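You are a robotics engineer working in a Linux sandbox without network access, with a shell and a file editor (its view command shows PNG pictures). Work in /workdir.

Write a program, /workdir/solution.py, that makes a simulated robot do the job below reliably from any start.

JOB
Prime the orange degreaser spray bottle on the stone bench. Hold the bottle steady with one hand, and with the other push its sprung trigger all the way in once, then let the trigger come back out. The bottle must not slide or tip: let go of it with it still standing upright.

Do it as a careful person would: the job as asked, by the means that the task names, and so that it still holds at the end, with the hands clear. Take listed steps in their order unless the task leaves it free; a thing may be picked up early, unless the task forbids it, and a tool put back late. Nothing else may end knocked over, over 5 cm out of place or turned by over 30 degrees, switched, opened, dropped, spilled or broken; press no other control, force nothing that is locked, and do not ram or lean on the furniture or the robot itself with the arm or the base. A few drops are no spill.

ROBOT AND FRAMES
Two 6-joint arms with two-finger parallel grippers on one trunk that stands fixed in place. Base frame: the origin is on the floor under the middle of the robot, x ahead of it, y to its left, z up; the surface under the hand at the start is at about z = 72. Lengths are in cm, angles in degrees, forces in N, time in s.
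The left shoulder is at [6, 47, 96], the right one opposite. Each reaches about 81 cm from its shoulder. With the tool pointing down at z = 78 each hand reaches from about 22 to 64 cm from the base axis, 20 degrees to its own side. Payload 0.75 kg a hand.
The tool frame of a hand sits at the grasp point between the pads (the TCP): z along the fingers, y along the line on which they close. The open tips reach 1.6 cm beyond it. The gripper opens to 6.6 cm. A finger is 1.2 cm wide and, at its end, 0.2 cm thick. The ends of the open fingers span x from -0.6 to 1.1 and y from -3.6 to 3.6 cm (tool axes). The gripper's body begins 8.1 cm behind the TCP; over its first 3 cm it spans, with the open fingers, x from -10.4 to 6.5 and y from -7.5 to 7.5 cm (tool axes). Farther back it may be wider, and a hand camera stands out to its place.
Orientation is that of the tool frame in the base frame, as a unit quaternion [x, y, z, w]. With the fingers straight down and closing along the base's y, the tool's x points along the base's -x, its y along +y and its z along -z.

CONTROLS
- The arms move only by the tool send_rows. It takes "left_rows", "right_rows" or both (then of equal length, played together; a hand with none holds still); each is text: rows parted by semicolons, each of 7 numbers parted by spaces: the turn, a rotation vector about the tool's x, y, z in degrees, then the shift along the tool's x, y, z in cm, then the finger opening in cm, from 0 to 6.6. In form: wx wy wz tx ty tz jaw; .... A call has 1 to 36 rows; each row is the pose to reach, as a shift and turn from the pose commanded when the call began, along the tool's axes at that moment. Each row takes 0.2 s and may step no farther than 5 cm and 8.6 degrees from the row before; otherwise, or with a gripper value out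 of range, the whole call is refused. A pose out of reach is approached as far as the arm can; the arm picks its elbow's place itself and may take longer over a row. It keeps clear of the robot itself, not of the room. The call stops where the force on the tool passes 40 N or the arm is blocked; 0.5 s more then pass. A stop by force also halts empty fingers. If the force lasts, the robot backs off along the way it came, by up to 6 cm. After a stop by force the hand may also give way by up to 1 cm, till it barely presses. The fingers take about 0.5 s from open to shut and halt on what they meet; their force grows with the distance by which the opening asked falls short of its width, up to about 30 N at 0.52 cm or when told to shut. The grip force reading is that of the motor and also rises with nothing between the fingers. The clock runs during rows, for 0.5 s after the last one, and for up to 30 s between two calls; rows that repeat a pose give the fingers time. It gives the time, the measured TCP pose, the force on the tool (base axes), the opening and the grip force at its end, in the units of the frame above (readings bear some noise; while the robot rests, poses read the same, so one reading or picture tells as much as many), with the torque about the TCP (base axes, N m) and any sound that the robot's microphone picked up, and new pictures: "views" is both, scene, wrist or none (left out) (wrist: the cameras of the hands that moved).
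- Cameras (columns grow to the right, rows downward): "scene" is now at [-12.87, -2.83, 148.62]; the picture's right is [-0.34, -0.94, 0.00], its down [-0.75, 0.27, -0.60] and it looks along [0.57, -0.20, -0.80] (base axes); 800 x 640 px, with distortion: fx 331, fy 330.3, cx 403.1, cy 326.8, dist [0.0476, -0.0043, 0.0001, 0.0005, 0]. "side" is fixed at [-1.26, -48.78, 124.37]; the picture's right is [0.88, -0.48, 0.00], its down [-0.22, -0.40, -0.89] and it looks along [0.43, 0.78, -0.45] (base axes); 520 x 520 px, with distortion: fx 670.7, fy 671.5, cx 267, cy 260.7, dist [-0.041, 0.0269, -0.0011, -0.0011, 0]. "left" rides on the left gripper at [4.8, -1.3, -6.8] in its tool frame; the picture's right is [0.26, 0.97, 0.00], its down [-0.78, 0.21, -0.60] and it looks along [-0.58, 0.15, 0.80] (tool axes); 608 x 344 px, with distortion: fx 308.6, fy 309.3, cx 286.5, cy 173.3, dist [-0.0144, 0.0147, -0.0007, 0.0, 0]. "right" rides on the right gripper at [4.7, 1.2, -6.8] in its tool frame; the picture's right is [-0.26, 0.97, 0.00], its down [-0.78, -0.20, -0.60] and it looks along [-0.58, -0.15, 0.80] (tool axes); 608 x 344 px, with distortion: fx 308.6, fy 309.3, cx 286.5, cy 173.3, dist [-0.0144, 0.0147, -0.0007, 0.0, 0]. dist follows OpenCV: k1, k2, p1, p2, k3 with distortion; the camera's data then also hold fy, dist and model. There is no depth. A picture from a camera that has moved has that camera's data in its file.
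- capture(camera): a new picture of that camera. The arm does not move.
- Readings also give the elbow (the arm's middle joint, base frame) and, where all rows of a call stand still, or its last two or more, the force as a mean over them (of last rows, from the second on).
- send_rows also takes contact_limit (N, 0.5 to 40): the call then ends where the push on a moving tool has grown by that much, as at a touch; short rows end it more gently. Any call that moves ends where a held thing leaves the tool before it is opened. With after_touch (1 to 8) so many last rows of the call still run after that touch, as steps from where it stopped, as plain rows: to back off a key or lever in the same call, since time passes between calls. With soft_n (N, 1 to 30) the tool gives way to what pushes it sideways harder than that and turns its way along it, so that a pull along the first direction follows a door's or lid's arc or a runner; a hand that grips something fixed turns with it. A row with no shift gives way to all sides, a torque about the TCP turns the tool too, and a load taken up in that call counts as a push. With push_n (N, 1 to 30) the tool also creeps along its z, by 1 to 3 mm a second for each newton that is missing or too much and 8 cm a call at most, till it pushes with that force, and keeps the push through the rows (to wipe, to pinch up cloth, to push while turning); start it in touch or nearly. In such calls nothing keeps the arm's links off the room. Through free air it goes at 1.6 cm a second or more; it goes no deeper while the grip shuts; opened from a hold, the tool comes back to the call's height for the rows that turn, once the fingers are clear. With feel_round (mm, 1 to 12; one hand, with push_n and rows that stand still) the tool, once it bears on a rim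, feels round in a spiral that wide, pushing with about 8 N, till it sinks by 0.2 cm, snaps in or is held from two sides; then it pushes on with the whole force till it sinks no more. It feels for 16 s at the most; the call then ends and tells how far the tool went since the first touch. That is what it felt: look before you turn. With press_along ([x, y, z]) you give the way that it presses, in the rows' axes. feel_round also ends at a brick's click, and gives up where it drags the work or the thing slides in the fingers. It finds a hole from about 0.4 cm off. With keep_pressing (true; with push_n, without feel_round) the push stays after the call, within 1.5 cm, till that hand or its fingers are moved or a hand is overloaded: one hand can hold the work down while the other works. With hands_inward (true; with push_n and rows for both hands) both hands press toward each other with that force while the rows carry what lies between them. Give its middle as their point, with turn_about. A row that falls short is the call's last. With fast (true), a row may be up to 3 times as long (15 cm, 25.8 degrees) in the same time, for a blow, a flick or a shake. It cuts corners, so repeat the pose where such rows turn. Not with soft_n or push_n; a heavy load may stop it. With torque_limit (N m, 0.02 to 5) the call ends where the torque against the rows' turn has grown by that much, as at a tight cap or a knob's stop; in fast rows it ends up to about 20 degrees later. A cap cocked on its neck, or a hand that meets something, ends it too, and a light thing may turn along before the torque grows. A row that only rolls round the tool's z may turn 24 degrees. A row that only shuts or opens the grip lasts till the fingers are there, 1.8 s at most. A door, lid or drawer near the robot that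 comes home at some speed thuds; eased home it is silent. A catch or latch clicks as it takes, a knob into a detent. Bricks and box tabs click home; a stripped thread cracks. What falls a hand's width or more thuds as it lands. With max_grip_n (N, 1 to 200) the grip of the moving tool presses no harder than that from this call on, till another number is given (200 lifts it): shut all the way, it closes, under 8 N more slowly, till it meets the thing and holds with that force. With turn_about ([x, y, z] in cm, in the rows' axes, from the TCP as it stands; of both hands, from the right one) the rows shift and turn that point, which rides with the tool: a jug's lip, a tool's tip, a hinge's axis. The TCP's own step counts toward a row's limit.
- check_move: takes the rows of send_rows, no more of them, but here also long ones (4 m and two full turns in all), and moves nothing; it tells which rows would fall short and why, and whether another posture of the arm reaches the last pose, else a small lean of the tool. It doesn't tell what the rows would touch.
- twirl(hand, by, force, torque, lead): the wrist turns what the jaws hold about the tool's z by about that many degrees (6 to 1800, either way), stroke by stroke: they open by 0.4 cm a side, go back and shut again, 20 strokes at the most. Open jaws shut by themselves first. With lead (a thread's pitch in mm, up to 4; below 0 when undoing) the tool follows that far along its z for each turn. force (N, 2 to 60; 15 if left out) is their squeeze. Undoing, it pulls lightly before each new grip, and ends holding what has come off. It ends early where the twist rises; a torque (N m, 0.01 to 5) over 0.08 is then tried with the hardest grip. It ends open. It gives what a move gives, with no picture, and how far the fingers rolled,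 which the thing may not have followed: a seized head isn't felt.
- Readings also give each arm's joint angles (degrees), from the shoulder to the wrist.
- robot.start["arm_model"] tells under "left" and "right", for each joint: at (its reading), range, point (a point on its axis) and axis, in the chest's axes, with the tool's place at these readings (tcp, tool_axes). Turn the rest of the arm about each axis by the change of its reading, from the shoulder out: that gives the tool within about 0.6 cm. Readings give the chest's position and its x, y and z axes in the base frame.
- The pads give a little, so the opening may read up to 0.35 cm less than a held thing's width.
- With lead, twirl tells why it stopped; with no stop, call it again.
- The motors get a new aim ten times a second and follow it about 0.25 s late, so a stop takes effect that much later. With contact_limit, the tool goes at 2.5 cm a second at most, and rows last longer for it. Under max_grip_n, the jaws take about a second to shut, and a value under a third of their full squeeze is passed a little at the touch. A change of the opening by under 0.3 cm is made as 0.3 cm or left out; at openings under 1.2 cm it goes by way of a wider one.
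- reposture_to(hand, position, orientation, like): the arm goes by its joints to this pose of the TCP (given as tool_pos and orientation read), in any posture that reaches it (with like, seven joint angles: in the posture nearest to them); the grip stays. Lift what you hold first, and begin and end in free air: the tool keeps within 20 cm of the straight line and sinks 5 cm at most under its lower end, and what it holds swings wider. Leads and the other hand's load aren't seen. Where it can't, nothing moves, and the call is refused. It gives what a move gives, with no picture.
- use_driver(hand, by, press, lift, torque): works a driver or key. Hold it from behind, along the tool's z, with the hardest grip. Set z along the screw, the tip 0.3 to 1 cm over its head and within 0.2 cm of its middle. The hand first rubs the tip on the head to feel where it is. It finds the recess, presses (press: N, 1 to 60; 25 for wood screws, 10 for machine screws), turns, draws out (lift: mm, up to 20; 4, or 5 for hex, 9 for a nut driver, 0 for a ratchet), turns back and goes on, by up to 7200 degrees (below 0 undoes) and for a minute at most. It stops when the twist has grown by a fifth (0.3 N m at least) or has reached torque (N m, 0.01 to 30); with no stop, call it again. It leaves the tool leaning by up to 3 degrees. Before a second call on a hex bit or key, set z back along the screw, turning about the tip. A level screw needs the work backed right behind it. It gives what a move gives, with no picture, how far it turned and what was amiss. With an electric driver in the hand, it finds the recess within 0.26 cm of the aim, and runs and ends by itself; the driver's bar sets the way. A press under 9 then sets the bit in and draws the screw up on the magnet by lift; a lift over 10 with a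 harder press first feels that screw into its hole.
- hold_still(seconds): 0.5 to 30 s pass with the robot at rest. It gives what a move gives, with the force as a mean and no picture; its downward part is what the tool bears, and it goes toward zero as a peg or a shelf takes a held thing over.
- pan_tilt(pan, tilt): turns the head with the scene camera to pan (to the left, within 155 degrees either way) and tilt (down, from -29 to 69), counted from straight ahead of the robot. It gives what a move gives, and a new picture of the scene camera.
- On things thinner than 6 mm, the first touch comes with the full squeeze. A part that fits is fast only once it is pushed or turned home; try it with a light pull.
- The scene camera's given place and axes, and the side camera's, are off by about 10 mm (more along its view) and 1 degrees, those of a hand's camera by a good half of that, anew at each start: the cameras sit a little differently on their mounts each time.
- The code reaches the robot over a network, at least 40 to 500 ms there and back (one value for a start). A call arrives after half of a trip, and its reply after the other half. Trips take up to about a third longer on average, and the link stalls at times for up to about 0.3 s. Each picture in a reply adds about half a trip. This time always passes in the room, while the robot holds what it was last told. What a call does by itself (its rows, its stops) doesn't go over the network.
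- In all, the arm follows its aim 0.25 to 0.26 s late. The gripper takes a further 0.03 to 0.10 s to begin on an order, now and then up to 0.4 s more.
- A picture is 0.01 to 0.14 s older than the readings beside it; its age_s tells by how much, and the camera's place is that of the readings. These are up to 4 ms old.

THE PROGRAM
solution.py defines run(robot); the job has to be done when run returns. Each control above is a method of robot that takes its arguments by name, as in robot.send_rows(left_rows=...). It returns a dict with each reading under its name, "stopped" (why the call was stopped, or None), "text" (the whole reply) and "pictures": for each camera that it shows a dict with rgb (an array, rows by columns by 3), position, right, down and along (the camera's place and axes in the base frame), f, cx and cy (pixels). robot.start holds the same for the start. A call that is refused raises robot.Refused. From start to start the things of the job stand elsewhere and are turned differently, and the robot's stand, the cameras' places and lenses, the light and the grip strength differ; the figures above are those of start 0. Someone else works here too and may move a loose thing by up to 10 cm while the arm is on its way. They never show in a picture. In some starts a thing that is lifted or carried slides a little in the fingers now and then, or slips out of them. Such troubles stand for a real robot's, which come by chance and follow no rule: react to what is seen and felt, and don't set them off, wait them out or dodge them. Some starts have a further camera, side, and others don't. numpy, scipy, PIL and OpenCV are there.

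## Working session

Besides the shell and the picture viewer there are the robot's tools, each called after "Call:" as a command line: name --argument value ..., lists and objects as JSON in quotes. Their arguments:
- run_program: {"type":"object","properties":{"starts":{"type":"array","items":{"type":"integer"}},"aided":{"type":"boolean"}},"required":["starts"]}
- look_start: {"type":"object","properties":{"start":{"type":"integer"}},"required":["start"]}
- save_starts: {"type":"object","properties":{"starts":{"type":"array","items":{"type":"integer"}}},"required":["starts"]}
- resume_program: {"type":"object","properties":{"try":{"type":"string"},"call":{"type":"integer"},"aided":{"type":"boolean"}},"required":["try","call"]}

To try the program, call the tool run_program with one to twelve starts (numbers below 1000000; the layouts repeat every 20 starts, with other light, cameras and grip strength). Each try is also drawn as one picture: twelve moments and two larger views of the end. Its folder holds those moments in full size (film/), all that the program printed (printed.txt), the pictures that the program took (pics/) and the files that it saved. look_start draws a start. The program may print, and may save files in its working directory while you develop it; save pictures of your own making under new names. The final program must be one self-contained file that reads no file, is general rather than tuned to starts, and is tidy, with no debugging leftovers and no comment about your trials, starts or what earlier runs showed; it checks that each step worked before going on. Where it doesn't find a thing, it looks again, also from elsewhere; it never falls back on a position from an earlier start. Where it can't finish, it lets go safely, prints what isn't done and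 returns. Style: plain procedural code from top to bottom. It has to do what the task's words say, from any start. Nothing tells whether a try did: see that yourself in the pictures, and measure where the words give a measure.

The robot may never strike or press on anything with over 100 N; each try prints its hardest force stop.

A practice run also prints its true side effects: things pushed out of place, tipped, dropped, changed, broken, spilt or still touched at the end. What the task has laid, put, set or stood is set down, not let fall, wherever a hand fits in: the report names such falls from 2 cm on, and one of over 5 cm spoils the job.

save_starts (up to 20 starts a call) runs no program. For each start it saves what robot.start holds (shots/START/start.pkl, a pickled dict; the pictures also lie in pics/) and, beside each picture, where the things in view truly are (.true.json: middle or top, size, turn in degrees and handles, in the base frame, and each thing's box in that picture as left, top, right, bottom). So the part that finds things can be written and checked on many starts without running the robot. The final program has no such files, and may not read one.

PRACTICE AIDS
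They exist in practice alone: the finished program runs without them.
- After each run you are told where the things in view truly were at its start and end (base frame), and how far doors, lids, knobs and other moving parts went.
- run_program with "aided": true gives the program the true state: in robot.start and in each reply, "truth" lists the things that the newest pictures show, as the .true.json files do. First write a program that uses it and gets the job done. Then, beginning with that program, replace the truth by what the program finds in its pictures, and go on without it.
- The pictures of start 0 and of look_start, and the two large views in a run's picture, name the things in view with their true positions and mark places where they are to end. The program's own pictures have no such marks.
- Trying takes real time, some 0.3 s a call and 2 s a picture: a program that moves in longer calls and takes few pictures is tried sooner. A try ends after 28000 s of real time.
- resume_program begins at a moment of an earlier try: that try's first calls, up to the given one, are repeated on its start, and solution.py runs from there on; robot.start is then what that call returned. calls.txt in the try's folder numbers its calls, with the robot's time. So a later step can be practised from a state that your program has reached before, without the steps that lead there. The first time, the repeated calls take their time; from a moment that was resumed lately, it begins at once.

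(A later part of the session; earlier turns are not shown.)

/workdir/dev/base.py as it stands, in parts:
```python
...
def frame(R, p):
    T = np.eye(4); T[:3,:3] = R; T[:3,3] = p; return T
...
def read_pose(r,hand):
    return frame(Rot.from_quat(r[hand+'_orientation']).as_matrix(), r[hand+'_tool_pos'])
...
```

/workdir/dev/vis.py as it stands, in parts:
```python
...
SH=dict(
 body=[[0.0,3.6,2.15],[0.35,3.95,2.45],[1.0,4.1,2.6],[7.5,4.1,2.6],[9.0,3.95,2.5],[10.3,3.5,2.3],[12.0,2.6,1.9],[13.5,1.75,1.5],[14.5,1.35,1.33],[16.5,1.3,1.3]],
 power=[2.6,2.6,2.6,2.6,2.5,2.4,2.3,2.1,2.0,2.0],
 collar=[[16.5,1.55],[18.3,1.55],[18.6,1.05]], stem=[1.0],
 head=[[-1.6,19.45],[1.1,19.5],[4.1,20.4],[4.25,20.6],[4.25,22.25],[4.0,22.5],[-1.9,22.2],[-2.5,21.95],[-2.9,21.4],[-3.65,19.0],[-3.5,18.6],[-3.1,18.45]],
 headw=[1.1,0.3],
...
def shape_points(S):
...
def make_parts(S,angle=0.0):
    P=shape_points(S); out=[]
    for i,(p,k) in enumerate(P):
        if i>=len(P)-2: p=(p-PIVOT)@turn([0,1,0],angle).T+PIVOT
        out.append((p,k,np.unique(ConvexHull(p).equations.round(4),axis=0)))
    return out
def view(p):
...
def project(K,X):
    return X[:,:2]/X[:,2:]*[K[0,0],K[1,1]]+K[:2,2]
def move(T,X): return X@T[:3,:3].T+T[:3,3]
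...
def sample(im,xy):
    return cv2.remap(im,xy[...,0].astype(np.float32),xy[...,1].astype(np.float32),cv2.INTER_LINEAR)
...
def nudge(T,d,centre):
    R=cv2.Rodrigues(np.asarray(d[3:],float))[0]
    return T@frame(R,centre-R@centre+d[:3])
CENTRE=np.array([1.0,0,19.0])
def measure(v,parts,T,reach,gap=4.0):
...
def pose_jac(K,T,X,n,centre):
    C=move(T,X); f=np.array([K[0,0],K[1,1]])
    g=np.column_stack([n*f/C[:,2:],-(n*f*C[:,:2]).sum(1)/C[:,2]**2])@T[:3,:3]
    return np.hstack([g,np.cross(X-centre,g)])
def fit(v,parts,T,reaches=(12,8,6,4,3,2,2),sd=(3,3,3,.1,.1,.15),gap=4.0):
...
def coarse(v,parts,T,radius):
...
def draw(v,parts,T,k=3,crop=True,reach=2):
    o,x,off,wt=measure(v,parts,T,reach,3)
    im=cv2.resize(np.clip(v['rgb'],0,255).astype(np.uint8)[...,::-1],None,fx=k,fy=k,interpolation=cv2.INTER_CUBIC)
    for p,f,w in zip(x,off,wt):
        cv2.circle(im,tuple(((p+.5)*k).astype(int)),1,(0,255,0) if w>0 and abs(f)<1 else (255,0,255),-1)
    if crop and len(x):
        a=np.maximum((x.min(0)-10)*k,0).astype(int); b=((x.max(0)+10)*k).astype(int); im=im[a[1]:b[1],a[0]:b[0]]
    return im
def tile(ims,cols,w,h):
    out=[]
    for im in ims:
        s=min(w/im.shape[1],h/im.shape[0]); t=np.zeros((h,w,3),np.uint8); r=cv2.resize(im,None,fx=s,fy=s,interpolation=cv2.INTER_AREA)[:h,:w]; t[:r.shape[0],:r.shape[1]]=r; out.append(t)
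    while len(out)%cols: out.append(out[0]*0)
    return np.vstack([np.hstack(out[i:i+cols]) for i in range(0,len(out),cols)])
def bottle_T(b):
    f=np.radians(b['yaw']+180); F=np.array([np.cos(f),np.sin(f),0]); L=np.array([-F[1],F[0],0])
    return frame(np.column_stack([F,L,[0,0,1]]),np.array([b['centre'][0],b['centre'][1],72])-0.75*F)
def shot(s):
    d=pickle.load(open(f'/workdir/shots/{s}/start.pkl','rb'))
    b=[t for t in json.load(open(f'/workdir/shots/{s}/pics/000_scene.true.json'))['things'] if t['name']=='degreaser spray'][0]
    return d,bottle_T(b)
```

View /workdir/tmp/z.png

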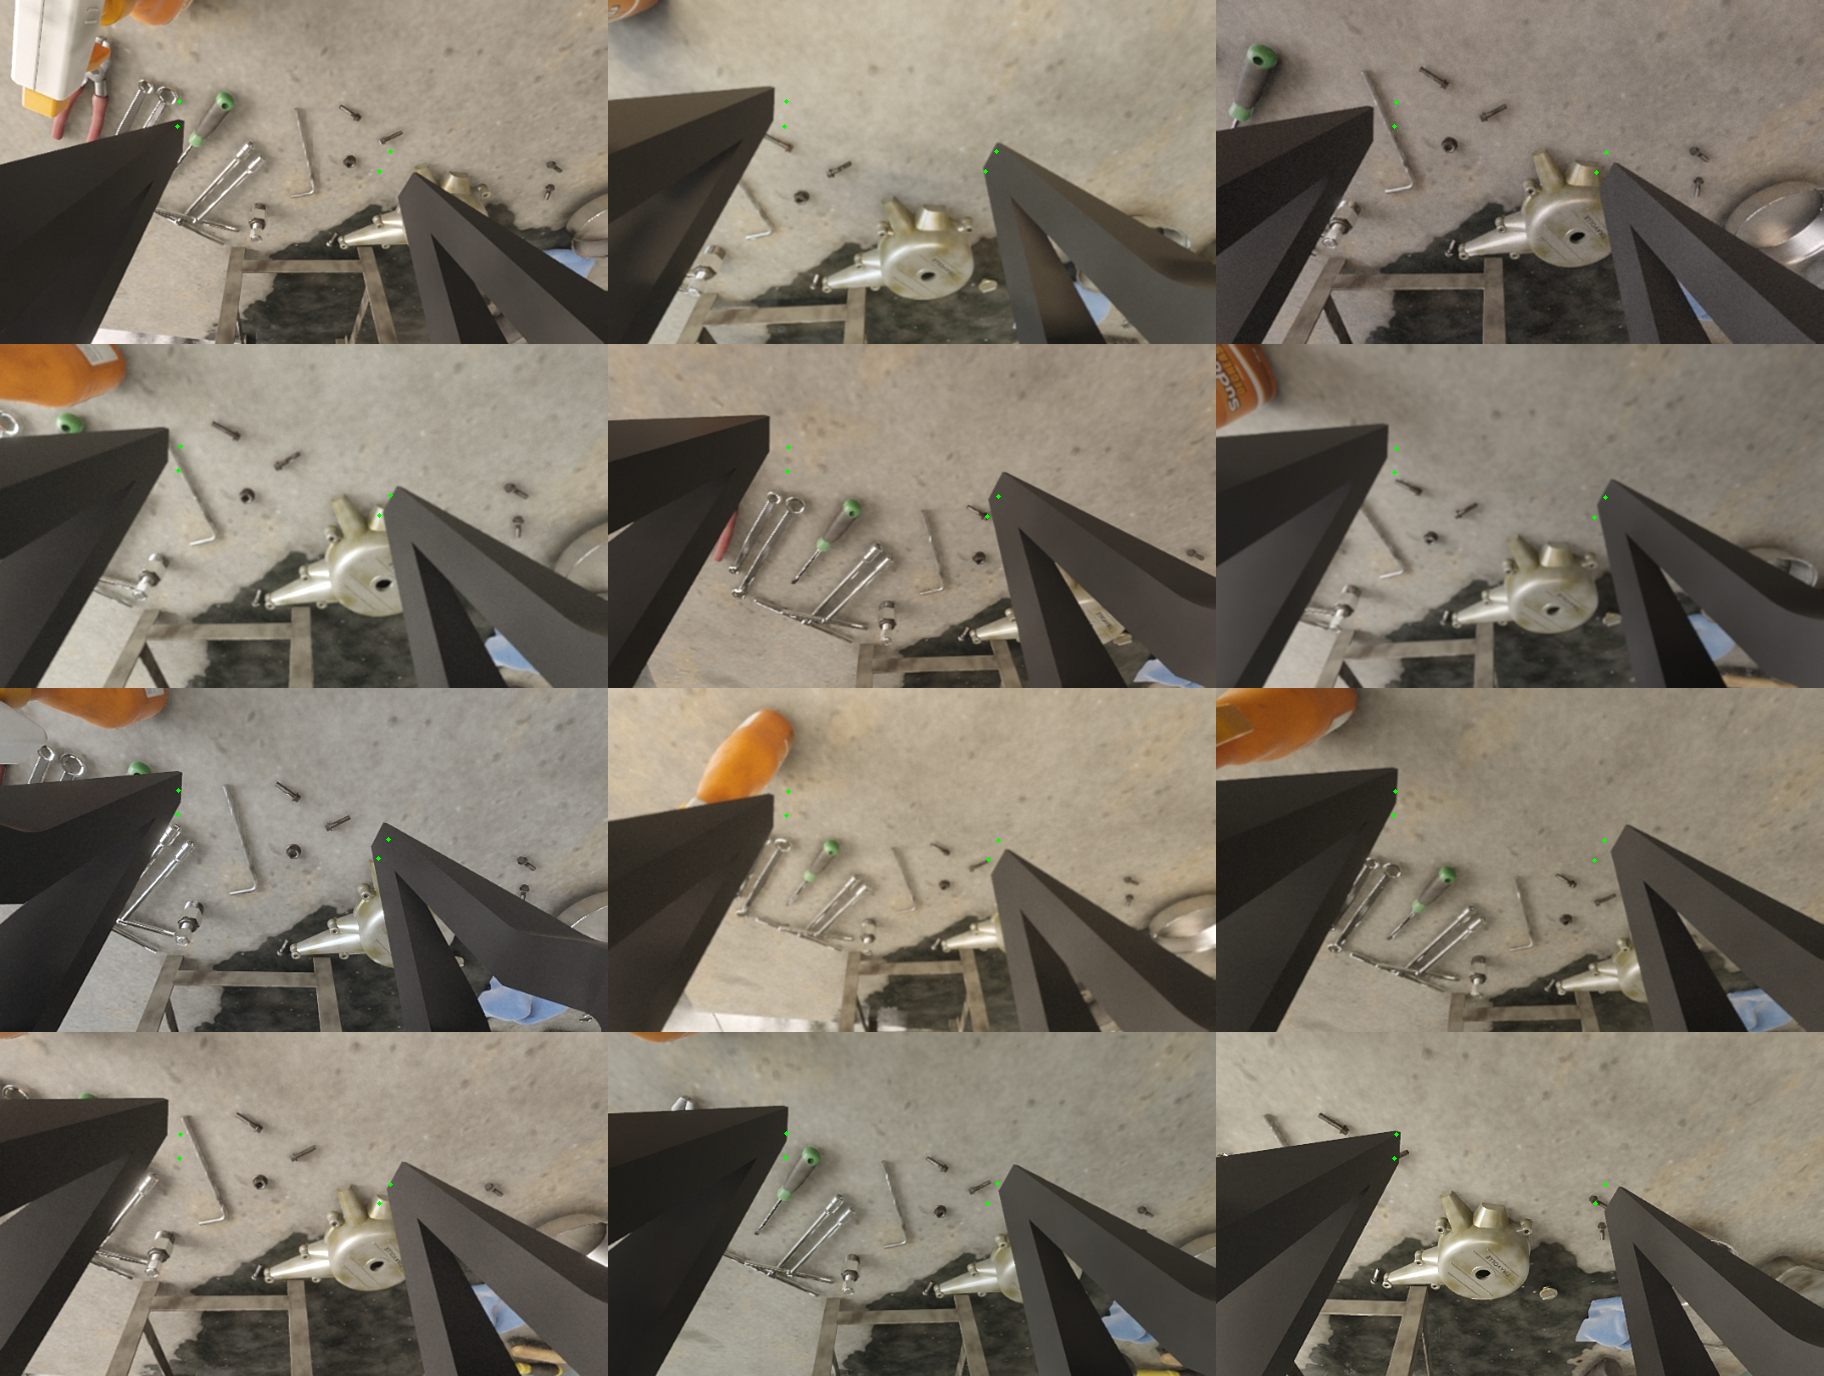

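```bash
cd /workdir/dev; cat > fing.py <<'E'
from vis import *
np.set_printoptions(suppress=True,linewidth=200,precision=3)
FG=np.array([[1.9,4.6,-1.5],[0.45,3.58,1.6],[0.45,3.4,1.6],[-0.4,3.4,1.6],[-1.2,3.4,-2.5]])
def finger_samples(FG,jaw):
    X=[];D=[];S=[]
    for sg in (1,-1):
        P=(FG-[0,(6.6-jaw)/2,0])*[1,sg,1]
        for i,fs in ((0,np.linspace(0.1,0.95,22)),(2,np.linspace(0.15,0.85,10)),(3,np.linspace(0.05,0.9,22))):
            X.append(P[i]+fs[:,None]*(P[i+1]-P[i])); D.append(np.tile((P[i+1]-P[i])*sg,(len(fs),1)))
    return np.vstack(X),np.vstack(D)
def finger_px(K,T,X,D):
    x=project(K,move(T,X)); t=project(K,move(T,X+0.01*D))-x; t/=np.linalg.norm(t,axis=1)[:,None]
    return x,np.column_stack([-t[:,1],t[:,0]])
def finger_coarse(vs,T,FG):
    X,D=finger_samples(FG,6.6); K=vs[0]['K']; g=sum(np.log(v['smooth'].mean(2)+20) for v in vs)/len(vs)
    x,n=finger_px(K,T,X,D)
    grid=np.stack(np.meshgrid(*[np.arange(-1.5,1.51,0.1)]*2,np.arange(-1.8,1.81,0.2)),-1).reshape(-1,3)
    C=(move(T,X)[None]+grid[:,None]); px=C[...,:2]/C[...,2:]*K[0,0]+K[:2,2]
    g=cv2.GaussianBlur(g,(0,0),1.5)
    f=lambda p: cv2.remap(g,p[...,0].astype(np.float32),p[...,1].astype(np.float32),cv2.INTER_LINEAR,borderMode=cv2.BORDER_REPLICATE)
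    sc=np.clip(f(px+3*n)-f(px-3*n),-0.2,0.5).mean(1)
    return frame(np.eye(3),grid[sc.argmax()])@T
def finger_edges(v,T,FG,jaw,reach):
    X,D=finger_samples(FG,jaw); x,n=finger_px(v['K'],T,X,D)
    s=np.arange(-reach-1,reach+1.01,0.5); pts=x[:,None]+s[None,:,None]*n[:,None]
    g=sample(v['smooth'],pts).mean(2); sc=(g[:,4:]-g[:,:-4])
    k=sc.argmax(1); r=np.arange(len(k)); inner=(k>0)&(k<sc.shape[1]-1); k=np.clip(k,1,sc.shape[1]-2)
    a,b,c=sc[r,k-1],sc[r,k],sc[r,k+1]
    off=s[2:-2][k]+0.25*(a-c)/np.minimum(a-2*b+c,-1e-6)*inner
    h,w=v['free'].shape
    ok=inner&(b>10)&(x[:,0]>reach+3)&(x[:,0]<w-reach-3)&(x[:,1]>reach+3)&(x[:,1]<h-reach-3)
    return X,x,n,off,ok*np.minimum(b/30,1)
if __name__=='__main__':
    from scipy.optimize import least_squares
    groups=[]
    for s in range(20):
        d,B=shot(s)
        for h in ('left','right'):
            v=view(d['pictures'][h]); M=np.linalg.inv(read_pose(d,h))@v['T']
            obs=[(v,d[h+'_gripper_width'])]
            if s in (0,6,7,12):
                L=pickle.load(open(f'../runs/00{2 if s==6 else 3}_start{s}/log.pkl','rb'))
                for tag,r,_ in L[1:]:
                    if h in r['pictures'] and r[h+'_gripper_width']>1 and (tag.startswith('jaw') or len(obs)<3): obs.append((view(r['pictures'][h]),r[h+'_gripper_width']))
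            groups.append(dict(s=s,h=h,obs=obs,M=M))
    for h in ('left','right'):
        Ms=np.array([g['M'] for g in groups if g['h']==h]); N=frame(Rot.from_matrix(Ms[:,:3,:3]).mean().as_matrix(),Ms[:,:3,3].mean(0)); print(h,N,Ms[:,:3,3].std(0))
        for g in groups:
            if g['h']==h: g['N']=N
    ims=[]
    for g in groups:
        T=finger_coarse([g['obs'][0][0]],np.linalg.inv(g['N']),FG); g['d']=np.r_[(np.linalg.inv(g['N'])@np.linalg.inv(T))[:3,3],0,0,0]
    def Tof(g,d): return np.linalg.inv(g['N']@frame(cv2.Rodrigues(d[3:])[0],d[:3]))
    p=np.r_[FG.ravel(),1.0]
    def FGof(p):
        F=p[:15].reshape(5,3).copy(); F[0,2]=-1.5; F[4,2]=-2.5; F[1,[0,2]]=F[2,[0,2]]; F[1,1]=F[2,1]+0.2; return F
    jw=lambda p,j: 6.6-(6.6-j)*p[15]
    for reach in (14,12,10,8,6,4,3,2,2):
        A=[];b=[];n=16+6*len(groups); H=np.zeros((n,n)); gr=np.zeros(n); allr=[]
        for gi,g in enumerate(groups):
            for v,j in g['obs']:
                X,x,nn,off,wt=finger_edges(v,Tof(g,g['d']),FGof(p),jw(p,j),reach)
                def f(p,d): return (project(v['K'],move(Tof(g,d),finger_samples(FGof(p),jw(p,j))[0]))*nn).sum(1)
                f0=f(p,g['d']); J=np.zeros((len(x),n))
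                for k in range(16): q=p.copy(); q[k]+=1e-4; J[:,k]=(f(q,g['d'])-f0)/1e-4
                for k in range(6): q=g['d'].copy(); q[k]+=1e-5; J[:,16+6*gi+k]=(f(p,q)-f0)/1e-5
                w=wt/(1+(off/max(reach/2.5,0.6))**2)/2; H+=J.T@(J*w[:,None]); gr+=J.T@(w*off); allr+=list(off[wt>0])
        pri=np.r_[np.full(16,1e-2),np.tile([4,4,4,1e4,1e4,1e4],len(groups))]; cur=np.r_[np.zeros(16),np.concatenate([g['d'] for g in groups])]
        d=np.linalg.solve(H+np.diag(pri),gr-pri*cur); p+=d[:16]
        for gi,g in enumerate(groups): g['d']=g['d']+d[16+6*gi:22+6*gi]
        print(reach,np.median(np.abs(allr)),len(allr))
    print(FGof(p).round(3).tolist(),p[15]); Dd=np.array([g['d'] for g in groups]); Dd[:,3:]*=57.3; print(Dd.mean(0),Dd.std(0),np.abs(Dd).max(0))
    for g in groups:
        for v,j in g['obs']:
          if g['s'] in (0,6,7) and g['h']=='left':
            X,x,nn,off,wt=finger_edges(v,Tof(g,g['d']),FGof(p),jw(p,j),2)
            im=v['rgb'].clip(0,255).astype(np.uint8)[...,::-1].copy()
            for q,o,w in zip(x,off,wt): cv2.circle(im,tuple(np.round(q).astype(int)),1,(0,255,0) if w>0 and abs(o)<1 else (255,0,255),-1)
            ims.append(im)
    cv2.imwrite('../tmp/z.png',tile(ims[::2],3,608,344))
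    pickle.dump({(g['s'],g['h']):Tof(g,g['d']) for g in groups},open('../tmp/mounts.pkl','wb'))
E
python3 fing.py
```

```text
left [[ 0.256 -0.776 -0.576  4.74 ]
 [ 0.967  0.205  0.153 -1.265]
 [-0.    -0.596  0.803 -6.735]
 [ 0.     0.     0.     1.   ]] [0.03  0.026 0.018]
right [[-0.256 -0.776 -0.577  4.748]
 [ 0.967 -0.206 -0.153  1.242]
 [ 0.    -0.597  0.803 -6.829]
 [ 0.     0.     0.     1.   ]] [0.061 0.044 0.014]
14 2.12650229036808 6194
12 1.9888218538835645 6149
10 1.0452990382909775 6089
8 0.9367372319102287 6735
6 0.8154732435941696 6184
4 0.39093488454818726 5830
3 0.33251312375068665 6261
2 0.2700866460800171 5755
2 0.24475432932376862 6295
[[1.985, 2.942, -1.5], [1.565, 2.806, -0.231], [1.565, 2.606, -0.231], [0.812, 2.601, -0.235], [-0.006, 2.828, -2.5]] 0.7903282667799851
[-0.044  0.063  0.047 -0.037  0.058 -0.045] [0.368 0.254 0.652 0.206 0.242 0.516] [0.7   0.615 1.427 0.457 0.556 1.569]
```

View /workdir/tmp/z.png

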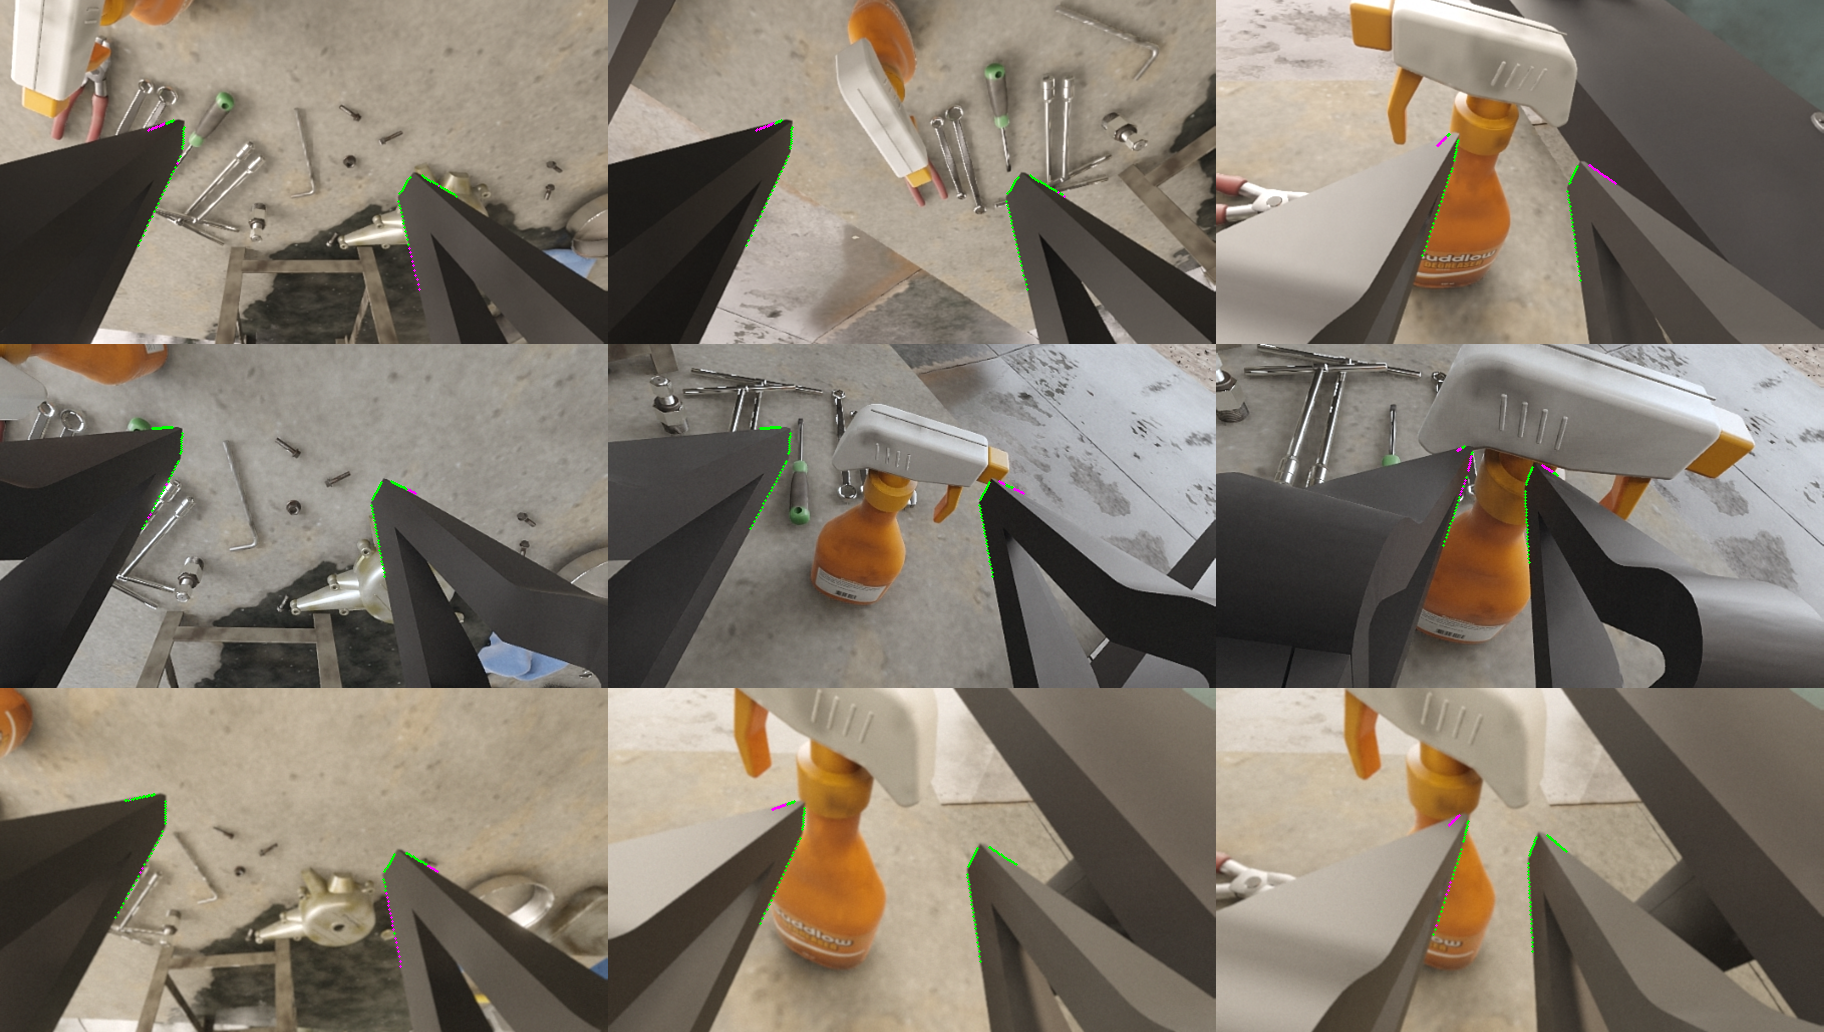

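```bash
cd /workdir/dev; python3 - <<'E'
s=open('fing.py').read()
s=s.replace("FG=np.array([[1.9,4.6,-1.5],[0.45,3.58,1.6],[0.45,3.4,1.6],[-0.4,3.4,1.6],[-1.2,3.4,-2.5]])","FG=np.array([[1.75,3.9,-1.5],[0.72,3.5,1.55],[0.72,3.3,1.55],[-0.23,3.3,1.55],[-1.55,3.55,-2.5]])")
s=s.replace("pri=np.r_[np.full(16,1e-2),","pri=np.r_[np.full(15,1.0),1e9,")
s=s.replace("F[1,1]=F[2,1]+0.2; return F","return F")
s=s.replace("(14,12,10,8,6,4,3,2,2)","(14,12,10,8,8,6,6,4,4,3,3,2,2,2)")
open('fing.py','w').write(s)
E
python3 fing.py | tail -6
```

```text
3 0.09391484409570694 6484
2 0.09369393438100815 6466
2 0.09424778446555138 6470
2 0.09168975800275803 6469
[[1.35, 4.816, -1.5], [0.747, 3.507, 1.507], [0.747, 3.305, 1.507], [-0.222, 3.292, 1.487], [-1.671, 3.695, -2.5]] 0.9999984921720505
[-0.064  0.013  0.009 -0.024  0.052  0.007] [0.265 0.32  0.743 0.281 0.279 0.406] [0.663 0.863 1.591 0.747 0.7   1.223]
```

View /workdir/tmp/z.png

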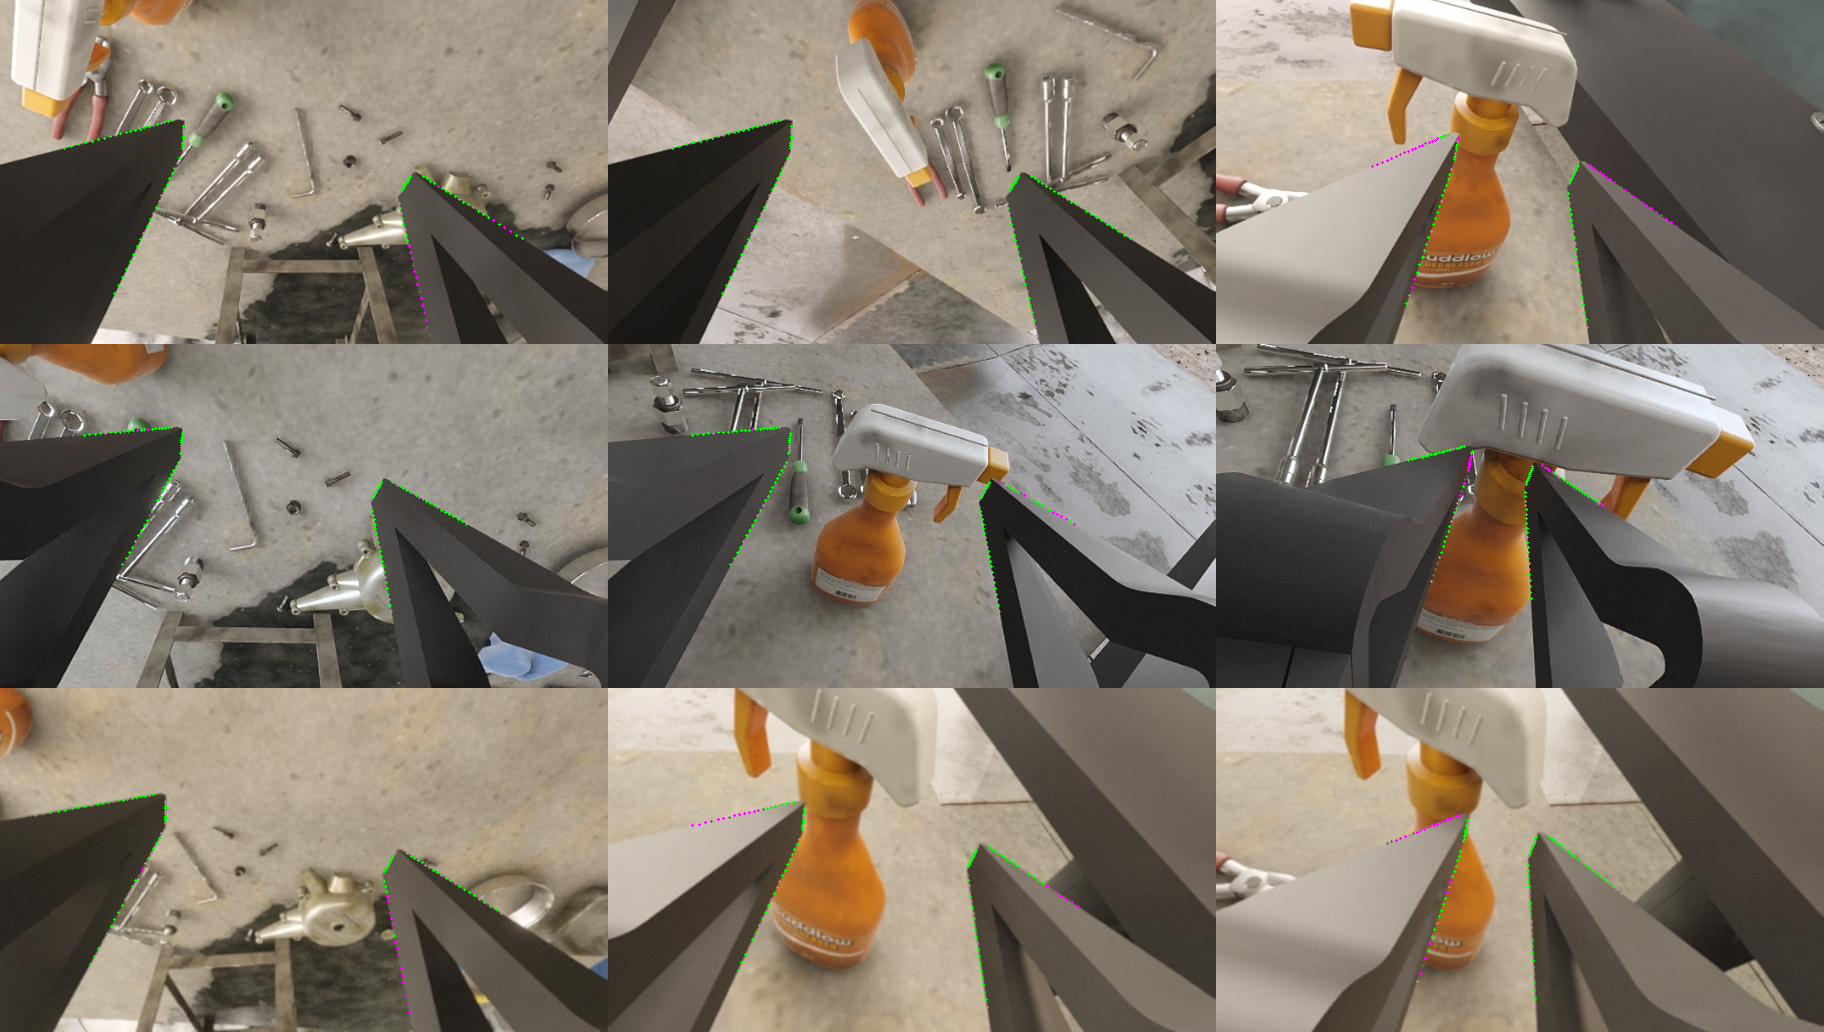

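```bash
cd /workdir/dev; cat > bund.py <<'E'
from vis import *
import copy
np.set_printoptions(suppress=True,linewidth=200,precision=3)
FG=np.array([[1.35,4.816,-1.5],[0.747,3.507,1.507],[0.747,3.305,1.507],[-0.222,3.292,1.487],[-1.671,3.695,-2.5]])
def mask_fingers(v,T,jaw):
    m=np.zeros(v['free'].shape,np.uint8)
    for sg in (1,-1):
        x=project(v['K'],move(T,(FG-[0,(6.6-jaw)/2,0])*[1,sg,1]))
        x[0]=x[1]+8*(x[0]-x[1]); x[4]=x[3]+8*(x[4]-x[3])
        cv2.fillConvexPoly(m,np.round(x).astype(np.int32),1)
    v['free']*=1-cv2.dilate(m,np.ones((7,7),np.uint8))
def flat(S): return np.concatenate([np.ravel(S[k]) for k in S]).astype(float)
def unflat(p):
    S={};i=0
    for k in SH:
        a=np.array(SH[k]); S[k]=p[i:i+a.size].reshape(a.shape); i+=a.size
    return S
def load():
    mounts=pickle.load(open('../tmp/mounts.pkl','rb')); D=[]
    for s in (0,2,3,4,6,7,9,10,12,13,14,15,16,17,18):
        d,B=shot(s); v=view(d['pictures']['side']); D.append(dict(v=v,T0=np.linalg.inv(v['T'])@B,side=True,name=f'side{s}'))
    for s in (0,6,7,12):
        L=pickle.load(open(f'../runs/00{2 if s==6 else 3}_start{s}/log.pkl','rb')); B=bottle_T(L[0][1]['truth'][0])
        for i,(tag,r,_) in enumerate(L):
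            for h in ('left','right'):
                if h in r['pictures'] and tag[:3] in ('top','sid','lev','hol'):
                    v=view(r['pictures'][h]); mask_fingers(v,mounts[s,h],r[h+'_gripper_width'])
                    D.append(dict(v=v,T0=mounts[s,h]@np.linalg.inv(read_pose(r,h))@B,side=False,name=f'{s}_{i}{h[0]}'))
    return D
def refit(D,parts):
    for g in D:
        v=g['v']; best=(None,-1)
        if g['side']: c=[fit(v,parts,coarse(v,parts,g['T0'],40),(8,6,4,3,2,2),sd=(2,2,2,.02,.02,.02),gap=3)]
        else:
            T=coarse(v,parts,g['T0'],120)
            c=[fit(v,parts,T,(20,15,12,8,6,4,3,2,2),sd=(2,2,2,.05,.05,.07)),fit(v,parts,T,(10,8,6,4,3,2,2),sd=(2,2,2,.05,.05,.07))]
            if 'T' in g: c.append(fit(v,parts,g['T'],(6,4,3,2,2)))
        g['T'],g['q']=max(c,key=lambda x:x[1])
def bundle(D,p,reaches,qmin):
    sd=unflat(np.full(len(p),0.3)); sd['body'][:,0]=1e-4; sd['body'][0]=[1e-4,.05,.05]; sd['head'][5,1]=1e-4; sd['trig'][:2,1]=1e-4; sd['nozzle'][0]=1e-4; sd['headw'][1]=.05; sd['head'][:]=np.minimum(sd['head'],0.1); sd=flat(sd)
    for reach in reaches:
        parts=make_parts(unflat(p)); P0=[x for x,_ in shape_points(unflat(p))]; ofs=np.r_[0,np.cumsum([len(x) for x in P0])]
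        P0=np.vstack(P0); dP=[]
        for k in range(len(p)): q=p.copy(); q[k]+=1e-4; dP.append((np.vstack([x for x,_ in shape_points(unflat(q))])-P0)/1e-4)
        dP=np.stack(dP,-1); H=np.diag(1/sd**2)*3; gr=np.zeros(len(p)); back=[]; R=[]
        for g in D:
            if g['q']<qmin: continue
            v=g['v']; rc=min(reach,3) if g['side'] else reach
            o,x,off,wt=measure(v,parts,g['T'],rc,3)
            if len(o)<40: continue
            J=pose_jac(v['K'],g['T'],o[:,:3],o[:,3:5],CENTRE); b=ofs[o[:,5].astype(int)]
            dX=dP[b+o[:,7].astype(int)]*(1-o[:,9,None,None])+dP[b+o[:,8].astype(int)]*o[:,9,None,None]
            Js=np.einsum('ni,nik->nk',J[:,:3],dX); w=wt/(1+(off/max(rc/2.5,0.7))**2)/2; R+=list(off[wt>0])
            s6=np.array([2,2,2,.02,.02,.02] if g['side'] else [2,2,2,.07,.07,.07])
            E=np.linalg.inv(g['T0'])@g['T']; cur=np.r_[move(E,CENTRE[None])[0]-CENTRE,cv2.Rodrigues(E[:3,:3])[0].ravel()]
            A=np.linalg.inv(J.T@(J*w[:,None])+np.diag(1/s6**2)); Bm=J.T@(Js*w[:,None]); c=J.T@(w*off)-cur/s6**2
            H+=Js.T@(Js*w[:,None])-Bm.T@A@Bm; gr+=Js.T@(w*off)-Bm.T@A@c; back.append((g,A,Bm,c))
        d=np.linalg.solve(H,gr); p=p+d
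        for g,A,Bm,c in back: g['T']=nudge(g['T'],A@(c-Bm@d),CENTRE)
    print('res',np.median(np.abs(R)),len(R),len(back))
    return p
if __name__=='__main__':
    D=load(); p=flat(SH)
    for rnd in range(4):
        refit(D,make_parts(unflat(p))); qs=np.array([g['q'] for g in D]); print(qs.round(2))
        p=bundle(D,p,(6,5,4,4,3,3,2,2) if rnd<3 else (3,2,2,2,2),np.percentile(qs,25))
    S=unflat(p); print({k:np.round(v,2).tolist() for k,v in S.items()})
    pickle.dump(S,open('../tmp/shape.pkl','wb')); parts=make_parts(S); refit(D,parts); print(np.array([g['q'] for g in D]).round(2))
    ims=[]
    for g in D:
        im=draw(g['v'],parts,g['T']); cv2.putText(im,g['name']+' %.2f'%g['q'],(5,25),0,.9,(255,0,0),2); ims.append(im)
    cv2.imwrite('../tmp/z.png',tile(ims[15:39],6,320,380)); cv2.imwrite('../tmp/z1.png',tile(ims[39:],7,280,330)); cv2.imwrite('../tmp/z2.png',tile(ims[:15],8,230,450))
E
time python3 bund.py
```

```text
[0.53 0.65 0.75 0.68 0.79 0.48 0.47 0.4  0.66 0.28 0.62 0.7  0.33 0.74 0.47 0.69 0.82 0.84 0.65 0.66 0.58 0.65 0.65 0.67 0.79 0.79 0.83 0.76 0.73 0.72 0.71 0.61 0.56 0.55 0.55 0.67 0.67 0.46 0.99
 0.85 0.78 0.47 0.71 0.77 0.64 0.62 0.55 0.6  0.75 0.42 0.61 0.66 0.58 0.69 0.65 0.72 0.85 0.7  0.73 0.68 0.64 0.65 0.66 0.46 0.74 0.73 0.75 0.72 0.69 0.65]
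res 0.1707146565762484 12832 52
[0.85 0.94 0.97 0.99 0.95 0.74 0.68 0.31 0.9  0.31 0.85 0.97 0.34 0.93 0.73 0.9  0.98 0.92 0.86 0.94 0.91 0.93 0.93 0.82 0.96 1.   0.98 0.98 0.97 0.96 0.95 0.93 0.66 0.58 0.84 0.95 0.96 0.91 1.
 0.94 0.95 0.74 0.75 0.92 0.92 0.95 0.88 0.91 0.92 0.52 0.75 0.93 0.9  0.94 0.9  0.92 0.93 0.88 0.96 0.94 0.94 0.9  0.96 0.47 0.92 0.86 0.96 0.93 0.92 0.89]
res 0.16197906592814953 13593 52
[0.85 0.93 0.97 0.98 0.94 0.74 0.68 0.3  0.89 0.32 0.84 0.96 0.35 0.9  0.73 0.88 0.98 0.92 0.87 0.93 0.92 0.94 0.93 0.81 0.96 0.99 0.98 0.98 0.97 0.96 0.96 0.94 0.64 0.59 0.83 0.95 0.95 0.91 0.99
 0.94 0.96 0.76 0.73 0.92 0.93 0.95 0.89 0.92 0.92 0.52 0.74 0.93 0.9  0.96 0.92 0.92 0.92 0.91 0.96 0.93 0.94 0.91 0.95 0.51 0.91 0.86 0.97 0.94 0.92 0.88]
res 0.1607579949774132 13611 52
[0.85 0.93 0.97 0.98 0.95 0.74 0.68 0.3  0.87 0.32 0.85 0.96 0.35 0.9  0.73 0.88 0.98 0.92 0.87 0.93 0.93 0.95 0.93 0.81 0.96 0.99 0.98 0.98 0.97 0.96 0.96 0.94 0.64 0.61 0.84 0.95 0.95 0.9  0.99
 0.94 0.95 0.75 0.74 0.91 0.94 0.95 0.9  0.92 0.93 0.52 0.74 0.91 0.9  0.96 0.92 0.93 0.92 0.91 0.96 0.92 0.94 0.91 0.95 0.48 0.91 0.85 0.97 0.94 0.91 0.88]
res 0.1566276688192687 13606 52
{'body': [[0.0, 3.51, 1.99], [0.35, 3.94, 2.46], [1.0, 3.99, 2.04], [7.5, 4.03, 2.5], [9.0, 3.7, 2.06], [10.3, 3.04, 2.0], [12.0, 2.18, 1.76], [13.5, 1.45, 1.46], [14.5, 1.3, 1.28], [16.5, 1.33, 1.39]], 'power': [1.87, 2.49, 3.33, 2.72, 3.06, 2.34, 2.42, 1.95, 1.97, 2.05], 'collar': [[16.3, 1.6], [18.09, 1.63], [18.27, 0.9]], 'stem': [1.06], 'head': [[-1.58, 19.12], [1.22, 19.34], [4.21, 20.26], [4.39, 20.54], [4.38, 22.21], [4.09, 22.5], [-2.1, 22.17], [-2.78, 21.83], [-3.17, 21.32], [-3.93, 18.7], [-3.8, 18.31], [-3.25, 18.06]], 'headw': [1.19, 0.3], 'nozzle': [4.2, 5.71, 20.66, 22.16, 0.78], 'trig': [[2.96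, 20.3], [3.91, 20.3], [4.62, 17.53], [3.91, 17.76], [3.83, 15.69], [4.29, 15.64]], 'trigw': [0.61]}
[0.85 0.92 0.97 0.98 0.94 0.74 0.69 0.31 0.84 0.32 0.86 0.97 0.36 0.9  0.73 0.89 0.98 0.92 0.87 0.93 0.92 0.95 0.95 0.81 0.97 1.   0.98 0.98 0.98 0.97 0.96 0.94 0.66 0.61 0.84 0.96 0.95 0.91 0.99
 0.94 0.94 0.74 0.74 0.92 0.94 0.95 0.89 0.92 0.93 0.55 0.74 0.92 0.9  0.96 0.93 0.92 0.92 0.91 0.96 0.92 0.94 0.9  0.95 0.48 0.91 0.85 0.96 0.94 0.91 0.88]
real	1m19.244s
user	1m50.925s
sys	0m1.213s
```

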